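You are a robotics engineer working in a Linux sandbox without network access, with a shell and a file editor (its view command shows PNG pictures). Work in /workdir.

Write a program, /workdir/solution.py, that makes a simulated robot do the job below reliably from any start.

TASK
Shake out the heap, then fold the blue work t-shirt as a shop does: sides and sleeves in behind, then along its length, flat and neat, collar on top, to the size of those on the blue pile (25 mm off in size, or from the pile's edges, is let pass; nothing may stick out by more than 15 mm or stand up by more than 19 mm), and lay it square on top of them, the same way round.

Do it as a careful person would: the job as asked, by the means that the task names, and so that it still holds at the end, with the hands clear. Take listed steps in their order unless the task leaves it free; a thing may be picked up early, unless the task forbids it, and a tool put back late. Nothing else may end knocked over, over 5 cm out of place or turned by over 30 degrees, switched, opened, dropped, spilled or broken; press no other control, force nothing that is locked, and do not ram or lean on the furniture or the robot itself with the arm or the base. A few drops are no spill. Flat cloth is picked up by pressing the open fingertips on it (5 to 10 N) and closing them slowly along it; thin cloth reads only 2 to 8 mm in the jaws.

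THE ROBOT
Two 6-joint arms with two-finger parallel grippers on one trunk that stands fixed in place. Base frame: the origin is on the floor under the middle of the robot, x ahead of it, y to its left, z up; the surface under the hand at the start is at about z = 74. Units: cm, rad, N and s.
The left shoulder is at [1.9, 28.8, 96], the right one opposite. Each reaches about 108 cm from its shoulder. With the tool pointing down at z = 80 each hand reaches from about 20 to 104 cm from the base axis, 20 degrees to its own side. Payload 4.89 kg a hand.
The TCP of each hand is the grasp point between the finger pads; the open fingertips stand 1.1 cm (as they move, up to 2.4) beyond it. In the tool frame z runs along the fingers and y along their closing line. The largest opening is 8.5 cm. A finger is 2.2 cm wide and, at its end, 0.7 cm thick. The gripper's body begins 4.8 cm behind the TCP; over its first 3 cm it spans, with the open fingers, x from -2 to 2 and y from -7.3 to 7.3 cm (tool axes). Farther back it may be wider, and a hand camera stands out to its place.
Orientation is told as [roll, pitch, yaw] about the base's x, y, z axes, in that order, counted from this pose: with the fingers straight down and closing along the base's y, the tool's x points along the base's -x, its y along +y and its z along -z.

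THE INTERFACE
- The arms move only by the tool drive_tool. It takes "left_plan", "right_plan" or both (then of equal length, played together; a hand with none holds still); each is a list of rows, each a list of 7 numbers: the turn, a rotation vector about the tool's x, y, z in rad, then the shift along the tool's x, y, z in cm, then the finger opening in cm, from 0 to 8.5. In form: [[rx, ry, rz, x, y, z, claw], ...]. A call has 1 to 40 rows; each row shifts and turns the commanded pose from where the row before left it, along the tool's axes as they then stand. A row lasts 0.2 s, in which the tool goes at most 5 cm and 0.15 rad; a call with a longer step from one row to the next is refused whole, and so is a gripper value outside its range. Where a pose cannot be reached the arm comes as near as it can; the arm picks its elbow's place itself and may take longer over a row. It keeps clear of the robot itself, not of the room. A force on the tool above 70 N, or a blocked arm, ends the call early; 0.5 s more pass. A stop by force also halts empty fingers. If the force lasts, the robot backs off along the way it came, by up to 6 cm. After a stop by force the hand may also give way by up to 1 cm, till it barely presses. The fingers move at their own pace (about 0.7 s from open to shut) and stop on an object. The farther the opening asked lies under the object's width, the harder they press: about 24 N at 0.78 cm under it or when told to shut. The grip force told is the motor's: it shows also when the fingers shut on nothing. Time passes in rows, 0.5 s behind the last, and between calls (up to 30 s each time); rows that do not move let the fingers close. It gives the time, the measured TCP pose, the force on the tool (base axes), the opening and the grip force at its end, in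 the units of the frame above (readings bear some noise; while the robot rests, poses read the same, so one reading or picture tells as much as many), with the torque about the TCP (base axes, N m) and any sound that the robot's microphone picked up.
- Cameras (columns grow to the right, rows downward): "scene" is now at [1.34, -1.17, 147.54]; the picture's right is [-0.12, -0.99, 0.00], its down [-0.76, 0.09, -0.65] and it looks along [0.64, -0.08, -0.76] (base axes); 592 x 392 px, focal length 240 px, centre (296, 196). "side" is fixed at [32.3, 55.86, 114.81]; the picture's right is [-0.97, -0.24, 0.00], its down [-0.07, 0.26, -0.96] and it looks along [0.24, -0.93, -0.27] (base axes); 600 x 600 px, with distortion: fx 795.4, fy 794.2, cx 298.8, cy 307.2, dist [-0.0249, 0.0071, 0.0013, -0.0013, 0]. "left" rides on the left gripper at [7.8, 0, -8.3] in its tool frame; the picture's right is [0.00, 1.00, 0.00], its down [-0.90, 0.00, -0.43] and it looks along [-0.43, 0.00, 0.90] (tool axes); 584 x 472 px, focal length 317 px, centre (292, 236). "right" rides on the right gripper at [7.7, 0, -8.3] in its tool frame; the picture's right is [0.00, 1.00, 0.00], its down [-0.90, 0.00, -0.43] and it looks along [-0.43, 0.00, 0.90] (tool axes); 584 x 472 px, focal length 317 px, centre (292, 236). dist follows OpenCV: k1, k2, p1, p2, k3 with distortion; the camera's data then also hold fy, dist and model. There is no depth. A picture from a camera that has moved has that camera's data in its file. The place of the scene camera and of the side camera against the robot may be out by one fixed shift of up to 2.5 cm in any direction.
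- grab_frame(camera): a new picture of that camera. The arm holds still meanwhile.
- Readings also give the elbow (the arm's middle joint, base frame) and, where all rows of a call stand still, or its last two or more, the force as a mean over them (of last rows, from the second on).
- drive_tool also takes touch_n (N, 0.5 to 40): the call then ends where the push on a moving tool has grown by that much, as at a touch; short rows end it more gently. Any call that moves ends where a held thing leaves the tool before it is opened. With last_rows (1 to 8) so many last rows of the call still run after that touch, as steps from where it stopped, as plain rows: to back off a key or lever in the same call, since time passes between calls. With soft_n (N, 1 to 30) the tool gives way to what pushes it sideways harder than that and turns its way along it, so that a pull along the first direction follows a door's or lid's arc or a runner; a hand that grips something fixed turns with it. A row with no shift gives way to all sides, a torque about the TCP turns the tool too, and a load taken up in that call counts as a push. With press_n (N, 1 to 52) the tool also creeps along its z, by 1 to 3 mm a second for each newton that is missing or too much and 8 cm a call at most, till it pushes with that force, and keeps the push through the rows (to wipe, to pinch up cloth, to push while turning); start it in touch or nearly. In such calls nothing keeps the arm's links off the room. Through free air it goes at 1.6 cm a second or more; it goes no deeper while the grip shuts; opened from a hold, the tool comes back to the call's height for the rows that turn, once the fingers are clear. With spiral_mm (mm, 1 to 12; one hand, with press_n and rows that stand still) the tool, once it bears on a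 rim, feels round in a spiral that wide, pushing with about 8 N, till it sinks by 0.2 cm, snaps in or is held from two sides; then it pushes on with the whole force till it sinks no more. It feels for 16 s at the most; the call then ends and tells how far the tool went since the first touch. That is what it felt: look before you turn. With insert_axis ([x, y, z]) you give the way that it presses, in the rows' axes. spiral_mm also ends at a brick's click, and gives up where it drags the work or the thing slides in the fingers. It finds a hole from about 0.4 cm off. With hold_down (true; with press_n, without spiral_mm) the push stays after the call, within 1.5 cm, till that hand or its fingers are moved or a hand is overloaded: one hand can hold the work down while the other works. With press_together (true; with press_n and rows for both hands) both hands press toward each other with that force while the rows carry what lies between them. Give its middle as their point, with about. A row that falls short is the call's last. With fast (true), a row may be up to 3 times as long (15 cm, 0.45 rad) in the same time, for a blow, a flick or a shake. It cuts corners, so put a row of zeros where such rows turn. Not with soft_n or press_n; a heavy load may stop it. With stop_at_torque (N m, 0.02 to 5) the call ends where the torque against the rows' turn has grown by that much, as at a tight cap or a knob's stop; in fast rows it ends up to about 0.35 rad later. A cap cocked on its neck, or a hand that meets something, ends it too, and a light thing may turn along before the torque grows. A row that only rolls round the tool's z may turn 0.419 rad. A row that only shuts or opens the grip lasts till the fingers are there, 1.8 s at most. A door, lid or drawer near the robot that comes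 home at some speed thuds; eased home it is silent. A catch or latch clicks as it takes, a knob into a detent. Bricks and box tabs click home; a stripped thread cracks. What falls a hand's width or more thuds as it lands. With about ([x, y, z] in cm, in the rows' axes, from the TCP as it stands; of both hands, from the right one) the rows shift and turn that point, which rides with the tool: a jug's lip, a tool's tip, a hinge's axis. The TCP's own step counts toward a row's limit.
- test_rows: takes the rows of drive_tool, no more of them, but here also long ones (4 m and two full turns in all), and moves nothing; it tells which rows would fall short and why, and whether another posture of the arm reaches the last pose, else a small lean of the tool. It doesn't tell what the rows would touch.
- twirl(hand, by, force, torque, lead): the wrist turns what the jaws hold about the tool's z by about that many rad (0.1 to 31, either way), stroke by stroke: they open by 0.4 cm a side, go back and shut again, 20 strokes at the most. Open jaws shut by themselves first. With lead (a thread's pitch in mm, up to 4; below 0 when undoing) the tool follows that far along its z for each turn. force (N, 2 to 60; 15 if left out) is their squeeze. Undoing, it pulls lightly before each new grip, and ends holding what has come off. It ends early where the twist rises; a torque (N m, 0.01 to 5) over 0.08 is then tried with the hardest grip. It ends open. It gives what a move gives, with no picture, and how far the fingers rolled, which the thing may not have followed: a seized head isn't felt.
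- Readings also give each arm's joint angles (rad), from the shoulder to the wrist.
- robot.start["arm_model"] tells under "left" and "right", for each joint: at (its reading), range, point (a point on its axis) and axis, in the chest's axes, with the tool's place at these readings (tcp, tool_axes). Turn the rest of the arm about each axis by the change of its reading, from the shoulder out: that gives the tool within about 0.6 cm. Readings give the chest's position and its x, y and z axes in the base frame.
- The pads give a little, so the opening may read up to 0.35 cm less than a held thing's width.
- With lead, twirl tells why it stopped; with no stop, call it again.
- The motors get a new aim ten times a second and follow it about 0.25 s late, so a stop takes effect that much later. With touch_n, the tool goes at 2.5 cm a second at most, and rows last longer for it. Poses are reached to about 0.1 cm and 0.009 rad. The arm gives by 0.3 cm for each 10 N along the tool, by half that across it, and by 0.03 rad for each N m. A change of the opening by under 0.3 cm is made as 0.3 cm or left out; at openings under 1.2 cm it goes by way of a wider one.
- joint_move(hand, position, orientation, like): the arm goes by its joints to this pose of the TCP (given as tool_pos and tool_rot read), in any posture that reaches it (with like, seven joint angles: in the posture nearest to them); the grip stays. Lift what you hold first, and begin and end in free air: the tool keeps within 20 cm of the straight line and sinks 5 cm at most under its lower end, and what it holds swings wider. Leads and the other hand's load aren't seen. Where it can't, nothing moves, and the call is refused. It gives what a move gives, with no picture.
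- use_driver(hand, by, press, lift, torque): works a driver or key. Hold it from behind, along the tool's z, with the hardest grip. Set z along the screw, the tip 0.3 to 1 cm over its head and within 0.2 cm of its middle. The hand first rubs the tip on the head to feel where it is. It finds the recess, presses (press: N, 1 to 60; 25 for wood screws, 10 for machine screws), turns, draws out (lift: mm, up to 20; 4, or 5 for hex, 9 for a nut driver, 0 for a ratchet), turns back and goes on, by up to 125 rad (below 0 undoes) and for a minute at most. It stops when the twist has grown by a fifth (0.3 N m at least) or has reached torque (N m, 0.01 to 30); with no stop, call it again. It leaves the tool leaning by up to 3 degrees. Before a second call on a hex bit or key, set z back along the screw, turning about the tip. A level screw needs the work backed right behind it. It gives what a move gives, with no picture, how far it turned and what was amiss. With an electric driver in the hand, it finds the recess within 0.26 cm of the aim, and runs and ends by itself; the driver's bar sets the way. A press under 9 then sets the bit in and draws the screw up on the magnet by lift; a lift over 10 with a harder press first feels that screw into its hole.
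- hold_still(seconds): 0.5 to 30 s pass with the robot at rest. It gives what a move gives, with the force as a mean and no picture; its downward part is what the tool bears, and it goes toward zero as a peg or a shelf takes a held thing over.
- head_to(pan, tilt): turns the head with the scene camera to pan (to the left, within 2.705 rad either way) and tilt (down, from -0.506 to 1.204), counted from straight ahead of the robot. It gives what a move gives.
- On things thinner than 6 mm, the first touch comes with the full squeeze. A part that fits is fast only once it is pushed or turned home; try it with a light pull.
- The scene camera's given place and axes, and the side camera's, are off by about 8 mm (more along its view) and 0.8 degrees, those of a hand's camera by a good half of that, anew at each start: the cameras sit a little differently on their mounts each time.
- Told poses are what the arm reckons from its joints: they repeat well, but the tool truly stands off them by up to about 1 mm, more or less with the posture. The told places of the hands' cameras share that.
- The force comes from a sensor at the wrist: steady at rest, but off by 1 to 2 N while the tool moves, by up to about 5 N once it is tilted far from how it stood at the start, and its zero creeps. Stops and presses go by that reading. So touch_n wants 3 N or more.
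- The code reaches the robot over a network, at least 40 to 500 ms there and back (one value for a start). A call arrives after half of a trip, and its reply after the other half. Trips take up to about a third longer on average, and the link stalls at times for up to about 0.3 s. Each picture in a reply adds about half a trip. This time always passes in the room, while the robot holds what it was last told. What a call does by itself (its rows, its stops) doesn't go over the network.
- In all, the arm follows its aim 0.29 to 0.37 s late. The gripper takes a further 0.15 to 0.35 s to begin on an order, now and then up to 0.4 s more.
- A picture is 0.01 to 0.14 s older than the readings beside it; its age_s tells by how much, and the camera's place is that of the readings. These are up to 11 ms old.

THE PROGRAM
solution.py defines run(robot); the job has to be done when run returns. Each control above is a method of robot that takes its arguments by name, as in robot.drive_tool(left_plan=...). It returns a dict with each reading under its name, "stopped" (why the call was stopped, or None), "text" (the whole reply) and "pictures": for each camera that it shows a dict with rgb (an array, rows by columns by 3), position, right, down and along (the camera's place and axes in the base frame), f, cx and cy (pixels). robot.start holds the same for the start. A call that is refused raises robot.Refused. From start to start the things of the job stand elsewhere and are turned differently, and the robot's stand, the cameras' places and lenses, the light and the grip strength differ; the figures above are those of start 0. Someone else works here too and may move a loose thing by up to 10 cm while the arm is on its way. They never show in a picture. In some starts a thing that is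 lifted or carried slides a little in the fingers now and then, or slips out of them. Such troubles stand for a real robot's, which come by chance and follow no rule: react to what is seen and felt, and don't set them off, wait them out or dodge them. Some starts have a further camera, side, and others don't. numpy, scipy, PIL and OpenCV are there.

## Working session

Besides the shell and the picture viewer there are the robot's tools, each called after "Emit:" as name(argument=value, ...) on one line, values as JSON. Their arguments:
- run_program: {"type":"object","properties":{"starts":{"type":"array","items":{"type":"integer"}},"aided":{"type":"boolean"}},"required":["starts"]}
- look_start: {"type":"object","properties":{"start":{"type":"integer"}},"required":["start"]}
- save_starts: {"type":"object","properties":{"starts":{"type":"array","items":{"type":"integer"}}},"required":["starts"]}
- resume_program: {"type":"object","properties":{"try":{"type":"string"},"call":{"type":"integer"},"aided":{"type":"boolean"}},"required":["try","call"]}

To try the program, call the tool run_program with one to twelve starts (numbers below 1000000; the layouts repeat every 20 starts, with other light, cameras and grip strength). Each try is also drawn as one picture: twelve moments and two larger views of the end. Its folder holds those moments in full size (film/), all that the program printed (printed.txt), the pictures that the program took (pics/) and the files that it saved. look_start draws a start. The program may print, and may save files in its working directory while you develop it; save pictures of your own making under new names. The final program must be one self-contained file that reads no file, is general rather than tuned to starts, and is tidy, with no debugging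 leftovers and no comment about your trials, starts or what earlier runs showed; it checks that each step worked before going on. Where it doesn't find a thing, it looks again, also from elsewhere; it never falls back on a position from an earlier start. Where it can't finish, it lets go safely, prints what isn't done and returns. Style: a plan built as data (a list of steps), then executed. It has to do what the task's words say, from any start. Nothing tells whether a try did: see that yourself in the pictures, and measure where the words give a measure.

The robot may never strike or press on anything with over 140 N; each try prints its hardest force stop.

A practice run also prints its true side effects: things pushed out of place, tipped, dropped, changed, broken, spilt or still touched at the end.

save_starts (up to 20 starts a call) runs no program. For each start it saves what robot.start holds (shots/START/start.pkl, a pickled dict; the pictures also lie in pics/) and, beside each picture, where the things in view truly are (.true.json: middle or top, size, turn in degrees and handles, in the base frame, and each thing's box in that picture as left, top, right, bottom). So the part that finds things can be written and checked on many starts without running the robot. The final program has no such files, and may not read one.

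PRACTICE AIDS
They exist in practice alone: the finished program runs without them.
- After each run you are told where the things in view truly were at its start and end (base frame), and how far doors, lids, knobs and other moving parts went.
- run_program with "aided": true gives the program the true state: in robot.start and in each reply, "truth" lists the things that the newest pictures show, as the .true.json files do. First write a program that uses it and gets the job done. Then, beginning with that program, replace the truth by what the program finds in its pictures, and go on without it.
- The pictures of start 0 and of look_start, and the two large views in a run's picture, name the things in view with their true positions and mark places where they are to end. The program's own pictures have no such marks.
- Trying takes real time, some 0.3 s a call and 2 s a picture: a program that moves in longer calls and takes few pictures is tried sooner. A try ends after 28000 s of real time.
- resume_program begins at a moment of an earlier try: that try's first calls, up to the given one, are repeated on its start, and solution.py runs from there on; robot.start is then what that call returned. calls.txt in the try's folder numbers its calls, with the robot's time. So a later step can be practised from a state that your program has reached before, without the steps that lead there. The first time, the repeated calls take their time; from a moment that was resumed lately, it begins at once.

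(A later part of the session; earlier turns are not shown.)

View /workdir/tmp/a.png

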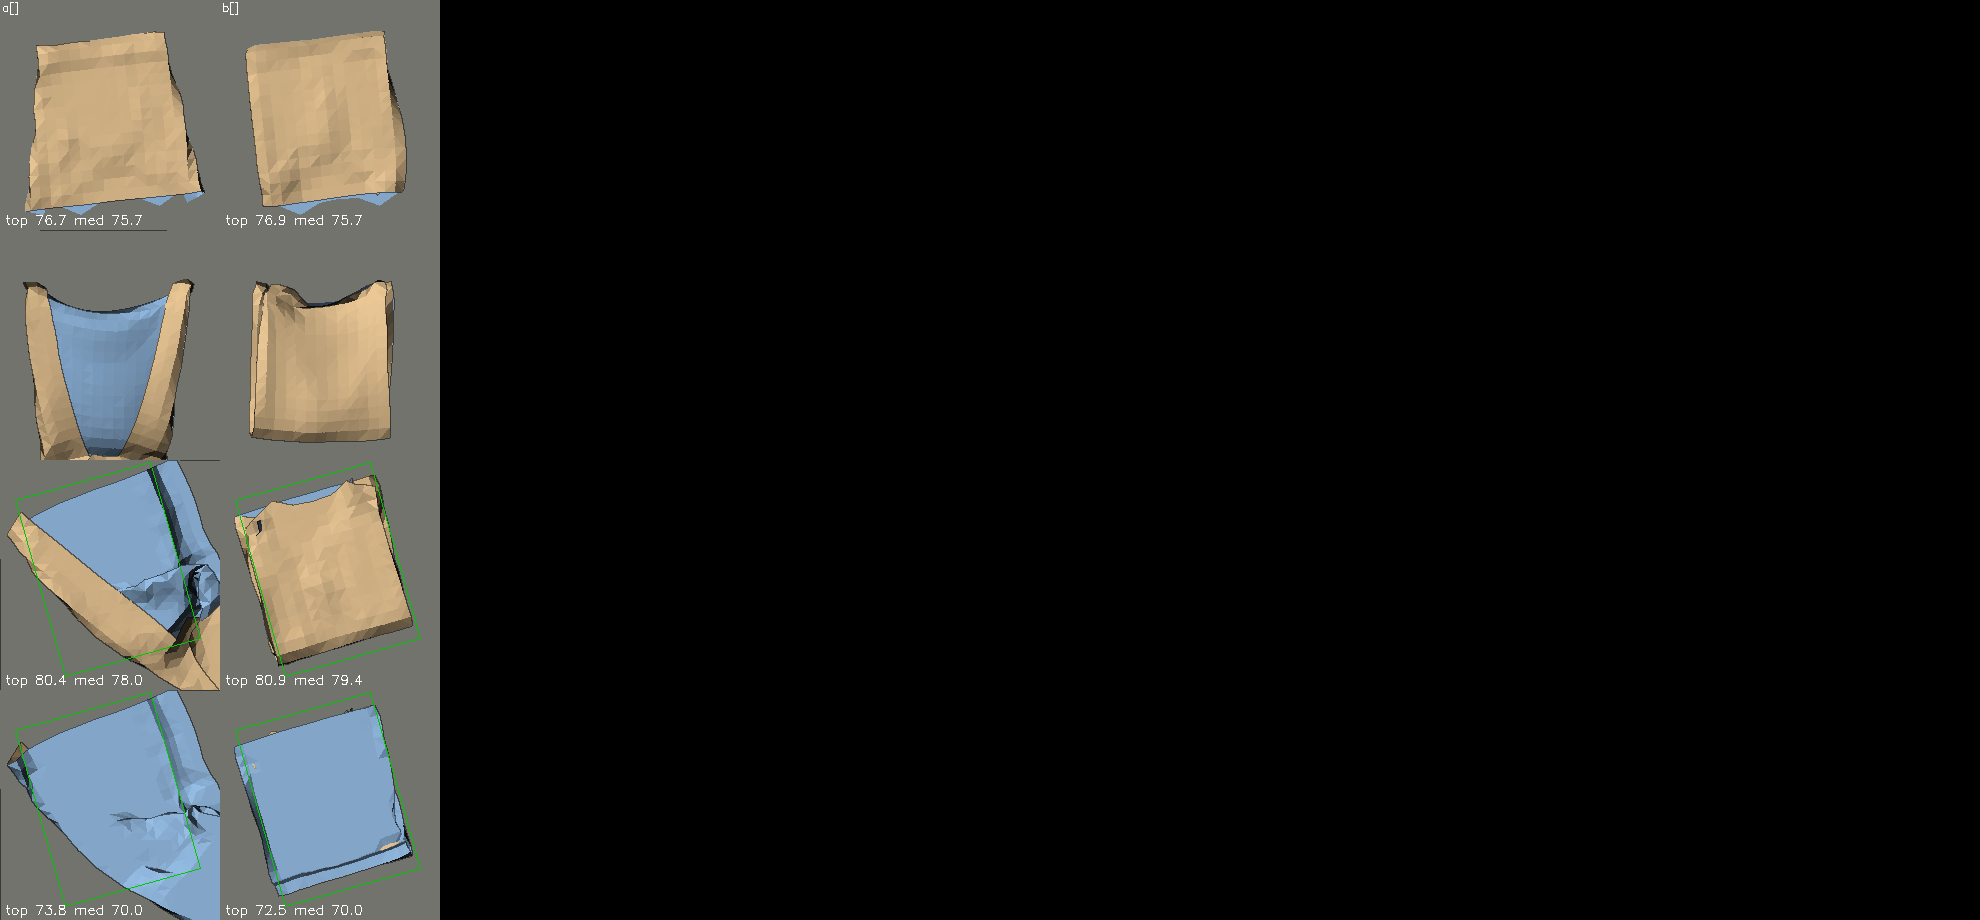

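Emit:
resume_program(try="014_start4", call=131, aided=true)

```text
start 4: the program ran to its end; ended at 393 s after 70 calls; force stops 0; side effects: none; picture: runs/015_start4/film.png
truly, at the start (base frame, cm): blue work t-shirt middle [59.4, -6.6, 78.6], its own corners (two of the hem, then the upper outer ends) [[69.2, -10.9, 74.2], [66.0, -9.0, 74.1], [69.0, -2.7, 77.0], [69.0, -4.1, 74.4]], the middle of its top edge [53.6, -4.5, 81.9], 12% lying open
truly, at the end (base frame, cm): blue work t-shirt middle [60.0, 47.8, 79.0], its own corners (two of the hem, then the upper outer ends) [[69.4, 59.4, 79.6], [78.2, 37.4, 79.0], [62.2, 40.4, 79.2], [56.5, 49.4, 78.8]], the middle of its top edge [75.3, 53.4, 78.1], 30% lying open
The shirt lies folded on the pile.
```

```bash
cd /workdir; ls runs/015_start4 | head -100; cat runs/015_start4/log.txt | tail -80
```

```text
calls.txt
film
film.png
log.txt
p002.pkl
p004.pkl
p013.pkl
p015.pkl
p017.pkl
p029.pkl
p031.pkl
p033.pkl
pics
printed.txt
s005_scene.jpg
s006_left.jpg
s006_right.jpg
s006_scene.jpg
s007_left.jpg
s007_right.jpg
s007_scene.jpg
s008_scene.jpg
s009_scene.jpg
s010_scene.jpg
s011_scene.jpg
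s016_scene.jpg
s019_scene.jpg
s020_left.jpg
s020_right.jpg
s020_scene.jpg
s021_left.jpg
s021_right.jpg
s021_scene.jpg
s022_scene.jpg
s023_scene.jpg
s024_scene.jpg
s025_scene.jpg
s026_scene.jpg
s027_scene.jpg
s032_scene.jpg
solution.py
texts.txt
v004_setup.pkl
v015_fold_length.pkl
v031_pile.pkl
#1 t=294.6 dt=2.1 n=6 r=2 |[58.1,-9.1,115.8] w=8.53 F=[0,0,0] |[38.1,-38.0,132.1] w=4.05 F=[0,0,0] 
#2 pic left [78.4,[[101.2,-0.1,75.6],[102.5,-10.1,76.4],[46.8,-14.4,76.1],[44.8,-4.4,75.7]],[35.8,-9.4,74.2],0.55]
#3 t=297.1 dt=2.5 n=2 r=4 |[63.0,-8.9,120.1] w=8.53 F=[1,0,0] |[38.0,-38.0,132.0] w=4.05 F=[1,0,0] 
  neck (F(33.9,-9.5,3.4deg,0.0x0.0),0.2)
  collar (F(33.9,-8.9,3.4deg,68.7x28.4),0.2) ((14.3,14.3),(14.4,14.3),(14.3,14.2),(14.2,14.1),(14.1,14.2),(14.0,14.1),(13.9,14.1),(13.8,14.0),(13.7,13.9),(13.6,14.0),(12.8,13.6))
STEP fold_length F(33.9,-8.9,3.4deg,68.7x28.4)
#5 t=301.1 dt=4.0 n=13 r=6 |[98.1,8.8,77.6] w=4.08 F=[0,0,0] |[100.2,-19.4,77.6] w=4.05 F=[2,3,1] 
#6 t=303.3 dt=2.2 n=5 r=10 |[98.4,5.9,77.5] w=4.08 F=[0,0,1] |[100.0,-16.5,77.4] w=4.08 F=[2,2,1] 
#7 t=316.4 dt=13.1 n=5 r=113 |[98.8,5.2,76.6] w=0.45 F=[0,0,4] |[100.4,-16.0,76.7] w=0.45 F=[1,2,6] 
#8 t=318.7 dt=2.3 n=3 r=16 |[96.7,5.4,86.6] w=0.4 F=[0,0,0] |[98.4,-16.4,86.6] w=0.35 F=[2,3,0] 
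#9 t=321.3 dt=2.6 n=7 r=22 |[69.3,4.5,103.1] w=0.35 F=[0,-1,0] |[70.9,-18.5,103.3] w=0.35 F=[2,3,0] 
#10 t=324.2 dt=2.9 n=9 r=27 |[39.9,2.4,78.6] w=0.4 F=[0,0,0] |[41.2,-19.4,78.5] w=0.35 F=[2,2,1] 
#11 t=327.1 dt=2.9 n=6 r=24 |[39.6,6.9,90.9] w=2.6 F=[0,0,0] |[41.5,-23.8,90.8] w=2.55 F=[0,0,0] 
#12 t=330.4 dt=3.3 n=10 r=5 |[58.4,-9.2,116.0] w=8.53 F=[0,0,-1] |[38.0,-37.7,132.1] w=3.95 F=[0,0,0] 
#13 pic left [79.0,[[39.1,-1.9,74.6],[39.4,-22.1,75.5],[47.0,-14.4,75.5],[45.2,-4.5,75.5]],[36.0,-9.3,74.2],0.3]
#14 t=332.0 dt=1.6 n=2 r=1 |[62.7,-9.0,120.2] w=8.53 F=[0,0,0] |[38.0,-38.0,132.0] w=3.95 F=[0,1,-1] 
  neck (F(34.3,-9.5,3.4deg,0.0x0.0),0.24)
  collar (F(34.3,-9.4,3.4deg,35.3x30.9),0.24) ((14.6,15.2),(14.7,15.6),(15.6,15.5),(15.5,15.6),(15.4,15.2))
SETBACK fold_length the folded shirt is not the size of the pile
#16 t=334.8 dt=2.8 n=6 r=2 |[52.5,20.4,86.4] w=8.53 F=[0,0,0] |[38.0,-38.0,132.0] w=3.95 F=[0,1,0] 
#18 t=336.9 dt=2.1 n=3 r=2 |[52.7,20.3,111.4] w=8.53 F=[0,0,-1] |[38.0,-38.0,132.0] w=3.95 F=[0,0,0] 
STEP lay_on_pile F(34.3,-9.4,3.4deg,35.3x30.9)
#19 t=341.0 dt=4.1 n=16 r=12 |[39.5,5.8,77.7] w=5.53 F=[0,0,0] |[41.5,-24.2,77.7] w=5.47 F=[2,2,0] 
#20 t=343.4 dt=2.4 n=5 r=17 |[39.7,3.0,77.5] w=5.53 F=[0,1,0] |[41.3,-21.4,77.7] w=5.47 F=[2,2,0] 
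#21 t=358.8 dt=15.4 n=5 r=184 |[39.7,2.3,76.9] w=0.85 F=[0,0,5] |[41.3,-20.8,77.0] w=0.75 F=[3,4,6] 
#22 t=362.0 dt=3.2 n=6 r=46 |[40.9,2.7,81.8] w=0.8 F=[0,0,-1] |[42.3,-20.9,81.8] w=0.68 F=[2,3,0] 
#23 t=365.9 dt=3.9 n=12 r=65 |[56.9,4.0,111.4] w=0.75 F=[0,0,-2] |[58.3,-20.5,111.5] w=0.68 F=[2,3,0] 
#24 t=370.1 dt=4.2 n=14 r=59 |[37.8,48.9,111.7] w=0.75 F=[1,-2,0] |[44.6,26.5,111.6] w=0.68 F=[2,3,-1] 
#25 t=373.5 dt=3.4 n=10 r=37 |[47.4,51.9,99.4] w=0.75 F=[1,-2,0] |[54.4,29.4,99.3] w=0.68 F=[1,4,0] 
#26 t=377.7 dt=4.2 n=14 r=57 |[68.3,58.2,82.0] w=0.72 F=[-2,-4,8] |[75.2,35.8,81.8] w=0.68 F=[0,6,1] 
#27 t=381.9 dt=4.2 n=6 r=48 |[63.9,62.7,93.9] w=3.25 F=[1,-1,0] |[73.4,31.5,94.1] w=3.2 F=[2,4,0] 
#28 t=385.9 dt=4.0 n=8 r=4 |[64.6,44.0,115.4] w=8.53 F=[-1,0,-1] |[37.9,-37.9,132.0] w=4.0 F=[0,1,0] 
#29 pic left [81.8,[[69.4,59.4,79.6],[78.2,37.4,79.0],[62.2,40.4,79.2],[56.5,49.4,78.8]],[75.3,53.4,78.1],0.3]
#30 t=387.6 dt=1.7 n=2 r=2 |[69.1,43.9,118.1] w=8.53 F=[0,0,0] |[38.0,-38.0,132.0] w=4.0 F=[0,0,0] 
#32 t=390.0 dt=2.4 n=6 r=4 |[61.0,15.3,85.0] w=8.53 F=[0,-1,0] |[38.0,-38.1,132.0] w=4.0 F=[0,0,0] 
#34 t=392.8 dt=2.8 n=6 r=4 |[38.0,46.2,131.8] w=4.0 F=[0,0,0] |[38.0,-38.0,132.1] w=4.0 F=[0,0,0] 
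```

```bash
cd /workdir; wc -l src/*.py; cat src/a_head.py
```

```text
  276 src/a_head.py
  182 src/b_see.py
  465 src/c_job.py
  923 src/final.py
  104 src/hooks.py
 1950 total
"""Shakes out a heaped t-shirt, folds it to the size of the pile beside it and lays it on that pile.

Lengths are in cm and angles in rad, in the robot's base frame. On a shirt, "along" counts from the
collar's points toward the hem and "across" from the middle line.
"""
from dataclasses import dataclass
from itertools import combinations
from typing import Callable

import cv2
import numpy as np
from numpy.lib.stride_tricks import sliding_window_view
from scipy import ndimage, optimize
from scipy.spatial.transform import Rotation

HANDS = ('left', 'right')
SIDE = {'left': 1, 'right': -1}
OTHER = {'left': 'right', 'right': 'left'}
BENCH_Z = 74.0
BENCH_X = (33.0, 108.0)
BENCH_Y = (-54.0, 70.0)
FINGERTIP = 2.4                                 # beyond the TCP, with the jaws shut


class Setback(Exception):
    """A step has not come off; the message says what was seen or felt."""


def expect(condition, otherwise):
    if not condition:
        raise Setback(otherwise)


def size(v):
    return np.linalg.norm(v, axis=-1)


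def unit(v):
    return np.asarray(v, float) / max(size(v), 1e-9)


def heading(angle):
    return np.array([np.cos(angle), np.sin(angle)])


def angle_of(v):
    return float(np.arctan2(v[1], v[0]))


def left_of(v):
    return np.array([-v[1], v[0]])


def nearest_angle(angle, middle, period=2 * np.pi):
    """The angle, give or take whole periods, that is nearest to middle."""
    return (angle - middle + period / 2) % period - period / 2 + middle


@dataclass
class Frame:
    """A place and a direction on the bench, with the length and width of what lies there."""
    origin: np.ndarray
    angle: float
    length: float = 0.0
    width: float = 0.0

    @property
    def axes(self):
        return np.array([heading(self.angle), left_of(heading(self.angle))])

    def at(self, along, across=0.0):
        return self.origin + np.array([along, across]) @ self.axes

    def local(self, points):
        return (points - self.origin) @ self.axes.T

    def covers(self, points, margin=0.0):
        offsets = np.abs(self.local(points) - [self.length / 2, 0])
        return (offsets < np.array([self.length, self.width]) / 2 + margin).all(-1)


# ---------------------------------------------------------------- moving

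DOWN = np.diag([-1.0, 1.0, -1.0])


def tool_axes(yaw, lean):
    """Tool axes for fingers turned by yaw, then tipped toward the horizontal vector lean."""
    return (Rotation.from_rotvec([lean[1], -lean[0], 0]) * Rotation.from_rotvec([0, 0, yaw])).as_matrix() @ DOWN


def arm_base(hand):
    return np.array([6.0, 42.0 * SIDE[hand]])


def arm_plane(hand, point, lean=(0, 0)):
    """The direction of the upright plane that an arm bends in, and how far out in it the wrist is."""
    wrist = np.asarray(point[:2]) - 24.2 * np.sin(size(lean)) * unit(lean) - arm_base(hand)
    aside = np.arcsin(min(13.3 / size(wrist), 1))
    return angle_of(wrist) + SIDE[hand] * aside, size(wrist) * np.cos(aside)


def stretch(hand, point, lean):
    """The distance from shoulder to wrist that a tool pose asks of an arm (81.7 cm is a straight arm)."""
    tilt = size(lean)
    direction, radius = arm_plane(hand, point, lean)
    tipped = np.arctan2(np.sin(tilt) * unit(lean) @ heading(direction), np.cos(tilt))
    return np.hypot(radius - 10 * np.cos(tipped), point[2] - 96 + 24.2 * np.cos(tilt) - 10 * np.sin(tipped))


def lean_for(hand, point, wish=(0, 0)):
    """The lean nearest to wish that has a point in reach and keeps the wrist off the trunk and the walls."""
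    out = np.asarray(point[:2]) - arm_base(hand)
    lean = np.array(wish, float)
    lean -= unit(out) * max(lean @ unit(out) - np.arcsin(np.clip((size(out) - 34) / 24.2, 0, 1)), 0)
    aside = point[1] * SIDE[hand] - (49 if hand == 'left' else 38)
    lean[1] = SIDE[hand] * max(lean[1] * SIDE[hand], min(aside / 22, 0.8))
    if stretch(hand, point, lean) <= 78.5:
        return lean
    leans = np.linspace(lean, unit(out) * 1.2, 41)
    return leans[np.argmin([max(stretch(hand, point, each), 78.5) for each in leans])]


def middle_yaw(hand, point, lean):
    """The yaw at which an arm's last joint is in the middle of its range."""
    tipped = Rotation.from_rotvec([lean[1], -lean[0], 0])
    normal = np.r_[left_of(heading(arm_plane(hand, point, lean)[0])), 0]
    return angle_of(np.cross(tipped.inv().apply(normal), [0, 0, 1]))


def within_reach(hand, point):
    """The point, drawn toward the arm's base as far as it must be."""
    out = np.r_[unit(np.asarray(point[:2]) - arm_base(hand)), 0]
    for _ in range(3):
        point = point - out * max(stretch(hand, point, lean_for(hand, point)) - 80.8, 0)
    return point


def room_for(points):
    """How much room is left with each hand at its point on the bench; below 0 if they cannot both get there."""
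    lines = [np.linspace(arm_base(h), points[h], 25) for h in HANDS]
    apart = size(lines[0][:, None] - lines[1][None]).min()
    return min(apart - 15, *(107 - size(points[h] - arm_base(h)) for h in HANDS))


def to(point=None, yaw=None, lean=None, claw=None, by=None):
    """One hand's aim. What is left out stays; at a new point the tool stands upright if it can."""
    return dict(point=point, yaw=yaw, lean=lean, claw=claw, by=by)


def tips_at(point, z, lean=(0, 0), **aim):
    """The aim that puts the shut fingertips at a point."""
    tilt = size(lean)
    return to([*(point - unit(lean) * FINGERTIP * np.sin(tilt)), z + FINGERTIP * np.cos(tilt)], lean=lean, **aim)


def parked(hand):
    return to([38, 46 if hand == 'left' else -38, 132], 0, claw=4)


def each(hands=HANDS, **aim):
    return {h: to(**aim) for h in hands}


class Arms:
    """Turns lists of waypoints into drive_tool rows. A waypoint is a dict: hand -> to(...), and
    optionally 'step' (cm a row) and 'rows' (at least so many)."""

    def __init__(self, robot):
        self.robot, self.reading = robot, robot.start
        self.claw = {h: 0.0 if self.width(h) < 1.2 else min(self.width(h), 8.5) for h in HANDS}
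        self.yaw = {h: 0.0 for h in HANDS}
        self.half_turn = {h: 0.0 for h in HANDS}
        self.mount_error = {h: np.zeros(6) for h in HANDS}

    def call(self, control, **arguments):
        reply = getattr(self.robot, control)(**arguments)
        if 'left_tool_pos' in reply:
            self.reading = reply
        return reply

    def picture(self, camera):
        return self.call('grab_frame', camera=camera)['pictures'][camera]

    def place(self, hand):
        return np.array(self.reading[hand + '_tool_pos'], float)

    def axes(self, hand):
        return Rotation.from_euler('xyz', self.reading[hand + '_tool_rot']).as_matrix() @ DOWN

    def tip(self, hand):
        return self.place(hand) + FINGERTIP * self.axes(hand)[:, 2]

    def width(self, hand):
        return self.reading[hand + '_grip_width']

    def holds(self, hand):
        return self.claw[hand] == 0 and self.width(hand) > 0.12

    def span(self):
        return size(self.place('left') - self.place('right'))

    def state(self, hand):
        """x, y, z, yaw, lean x, lean y, claw."""
        axes = self.axes(hand)
        lean = unit(axes[:2, 2]) * np.arccos(np.clip(-axes[2, 2], -1, 1))
        upright = Rotation.from_rotvec([-lean[1], lean[0], 0]).as_matrix() @ axes
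        return np.r_[self.place(hand), nearest_angle(angle_of(-upright[:2, 0]), self.yaw[hand]), lean, self.claw[hand]]

    def abreast(self, middle, z, span, angle=0.0, spin=np.pi / 2, inward=0.0, **way):
        """A waypoint for both hands, side by side across angle, with the fingers tipped inward. What they
        pinch trails behind them at spin 0, hangs at a quarter turn and lies ahead of them at a half turn."""
        line = Frame(np.asarray(middle, float), angle)
        return {**way, **{h: tips_at(line.at(0, SIDE[h] * span / 2), z - FINGERTIP, -SIDE[h] * inward * line.axes[1],
                                     yaw=angle - SIDE[h] * spin + self.half_turn[h]) for h in HANDS}}

    @staticmethod
    def _aim(hand, state, aim):
        state = state.copy()
        if aim['point'] is not None:
            state[:3], state[4:6] = aim['point'], 0
        if aim['by'] is not None:
            state[:3] += aim['by']
        for key, where in (('yaw', 3), ('lean', slice(4, 6)), ('claw', 6)):
            if aim[key] is not None:
                state[where] = aim[key]
        if aim['point'] is not None or (aim['by'] is not None and size(aim['by']) > 1):
            state[:3] = within_reach(hand, state[:3])
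            state[4:6] = lean_for(hand, state[:3], state[4:6])
            middle = middle_yaw(hand, state[:3], state[4:6])
            state[3] = np.clip(state[3], middle - 2.95, middle + 2.95)
        return state

    def _rows(self, hand, track):
        point, axes, rows = self.place(hand), self.axes(hand), []
        for state in track:
            new = tool_axes(state[3], state[4:6])
            row = np.r_[Rotation.from_matrix(axes.T @ new).as_rotvec(), axes.T @ (state[:3] - point), state[6]]
            rows.append(row.tolist())
            point, axes = state[:3], new
        self.yaw[hand], self.claw[hand] = track[-1][3], float(track[-1][6])
        return rows

    def withdrawn(self):
        """Waypoints that draw both hands out from under the shelf and park them."""
        return [{h: to(by=[min(68 - self.place(h)[0], 0), 0, 2]) for h in HANDS}, {h: parked(h) for h in HANDS}]

    def move(self, waypoints, ease=1, **options):
        """Plays the waypoints, in fast rows unless options are given. Each change of speed is spread over
        ease rows, so that what hangs does not swing. Returns whether a touch ended it."""
        step, turn = (4.0, 0.12) if options else (11.0, 0.33)
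        hands = [h for h in HANDS if any(h in way for way in waypoints)]
        now = {h: self.state(h) for h in hands}
        track = {h: [now[h]] * (ease - 1) for h in hands}
        for way in waypoints:
            aim = {h: self._aim(h, now[h], way.get(h, to())) for h in hands}
            changes = np.array([aim[h] - now[h] for h in hands])
            count = max(way.get('rows', 1), *size(changes[:, :3]) / way.get('step', step), *size(changes[:, 3:6]) / turn)
            for h in hands:
                states = np.linspace(now[h], aim[h], int(np.ceil(count - 1e-6)) + 1)[1:]
                states[:, 6] = aim[h][6]
                track[h] += list(states)
            now = aim
        track = {h: sliding_window_view(track[h] + [now[h]] * (ease - 1), ease, axis=0).mean(-1) for h in hands}
        for first in range(0, len(track[hands[0]]), 40):
            part = {h: track[h][first:first + 40] for h in hands}
            plans = {h + '_plan': self._rows(h, part[h]) for h in hands}
            stopped = self.call('drive_tool', **plans, **(options or dict(fast=True)))['stopped']
            if stopped and 'touch_n' in options:
                return True
            expect(not stopped, stopped)
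            for h in hands:
                expect(options or size(self.place(h) - part[h][-1][:3]) < 4, f'the {h} hand fell short of its aim')
        return False
```

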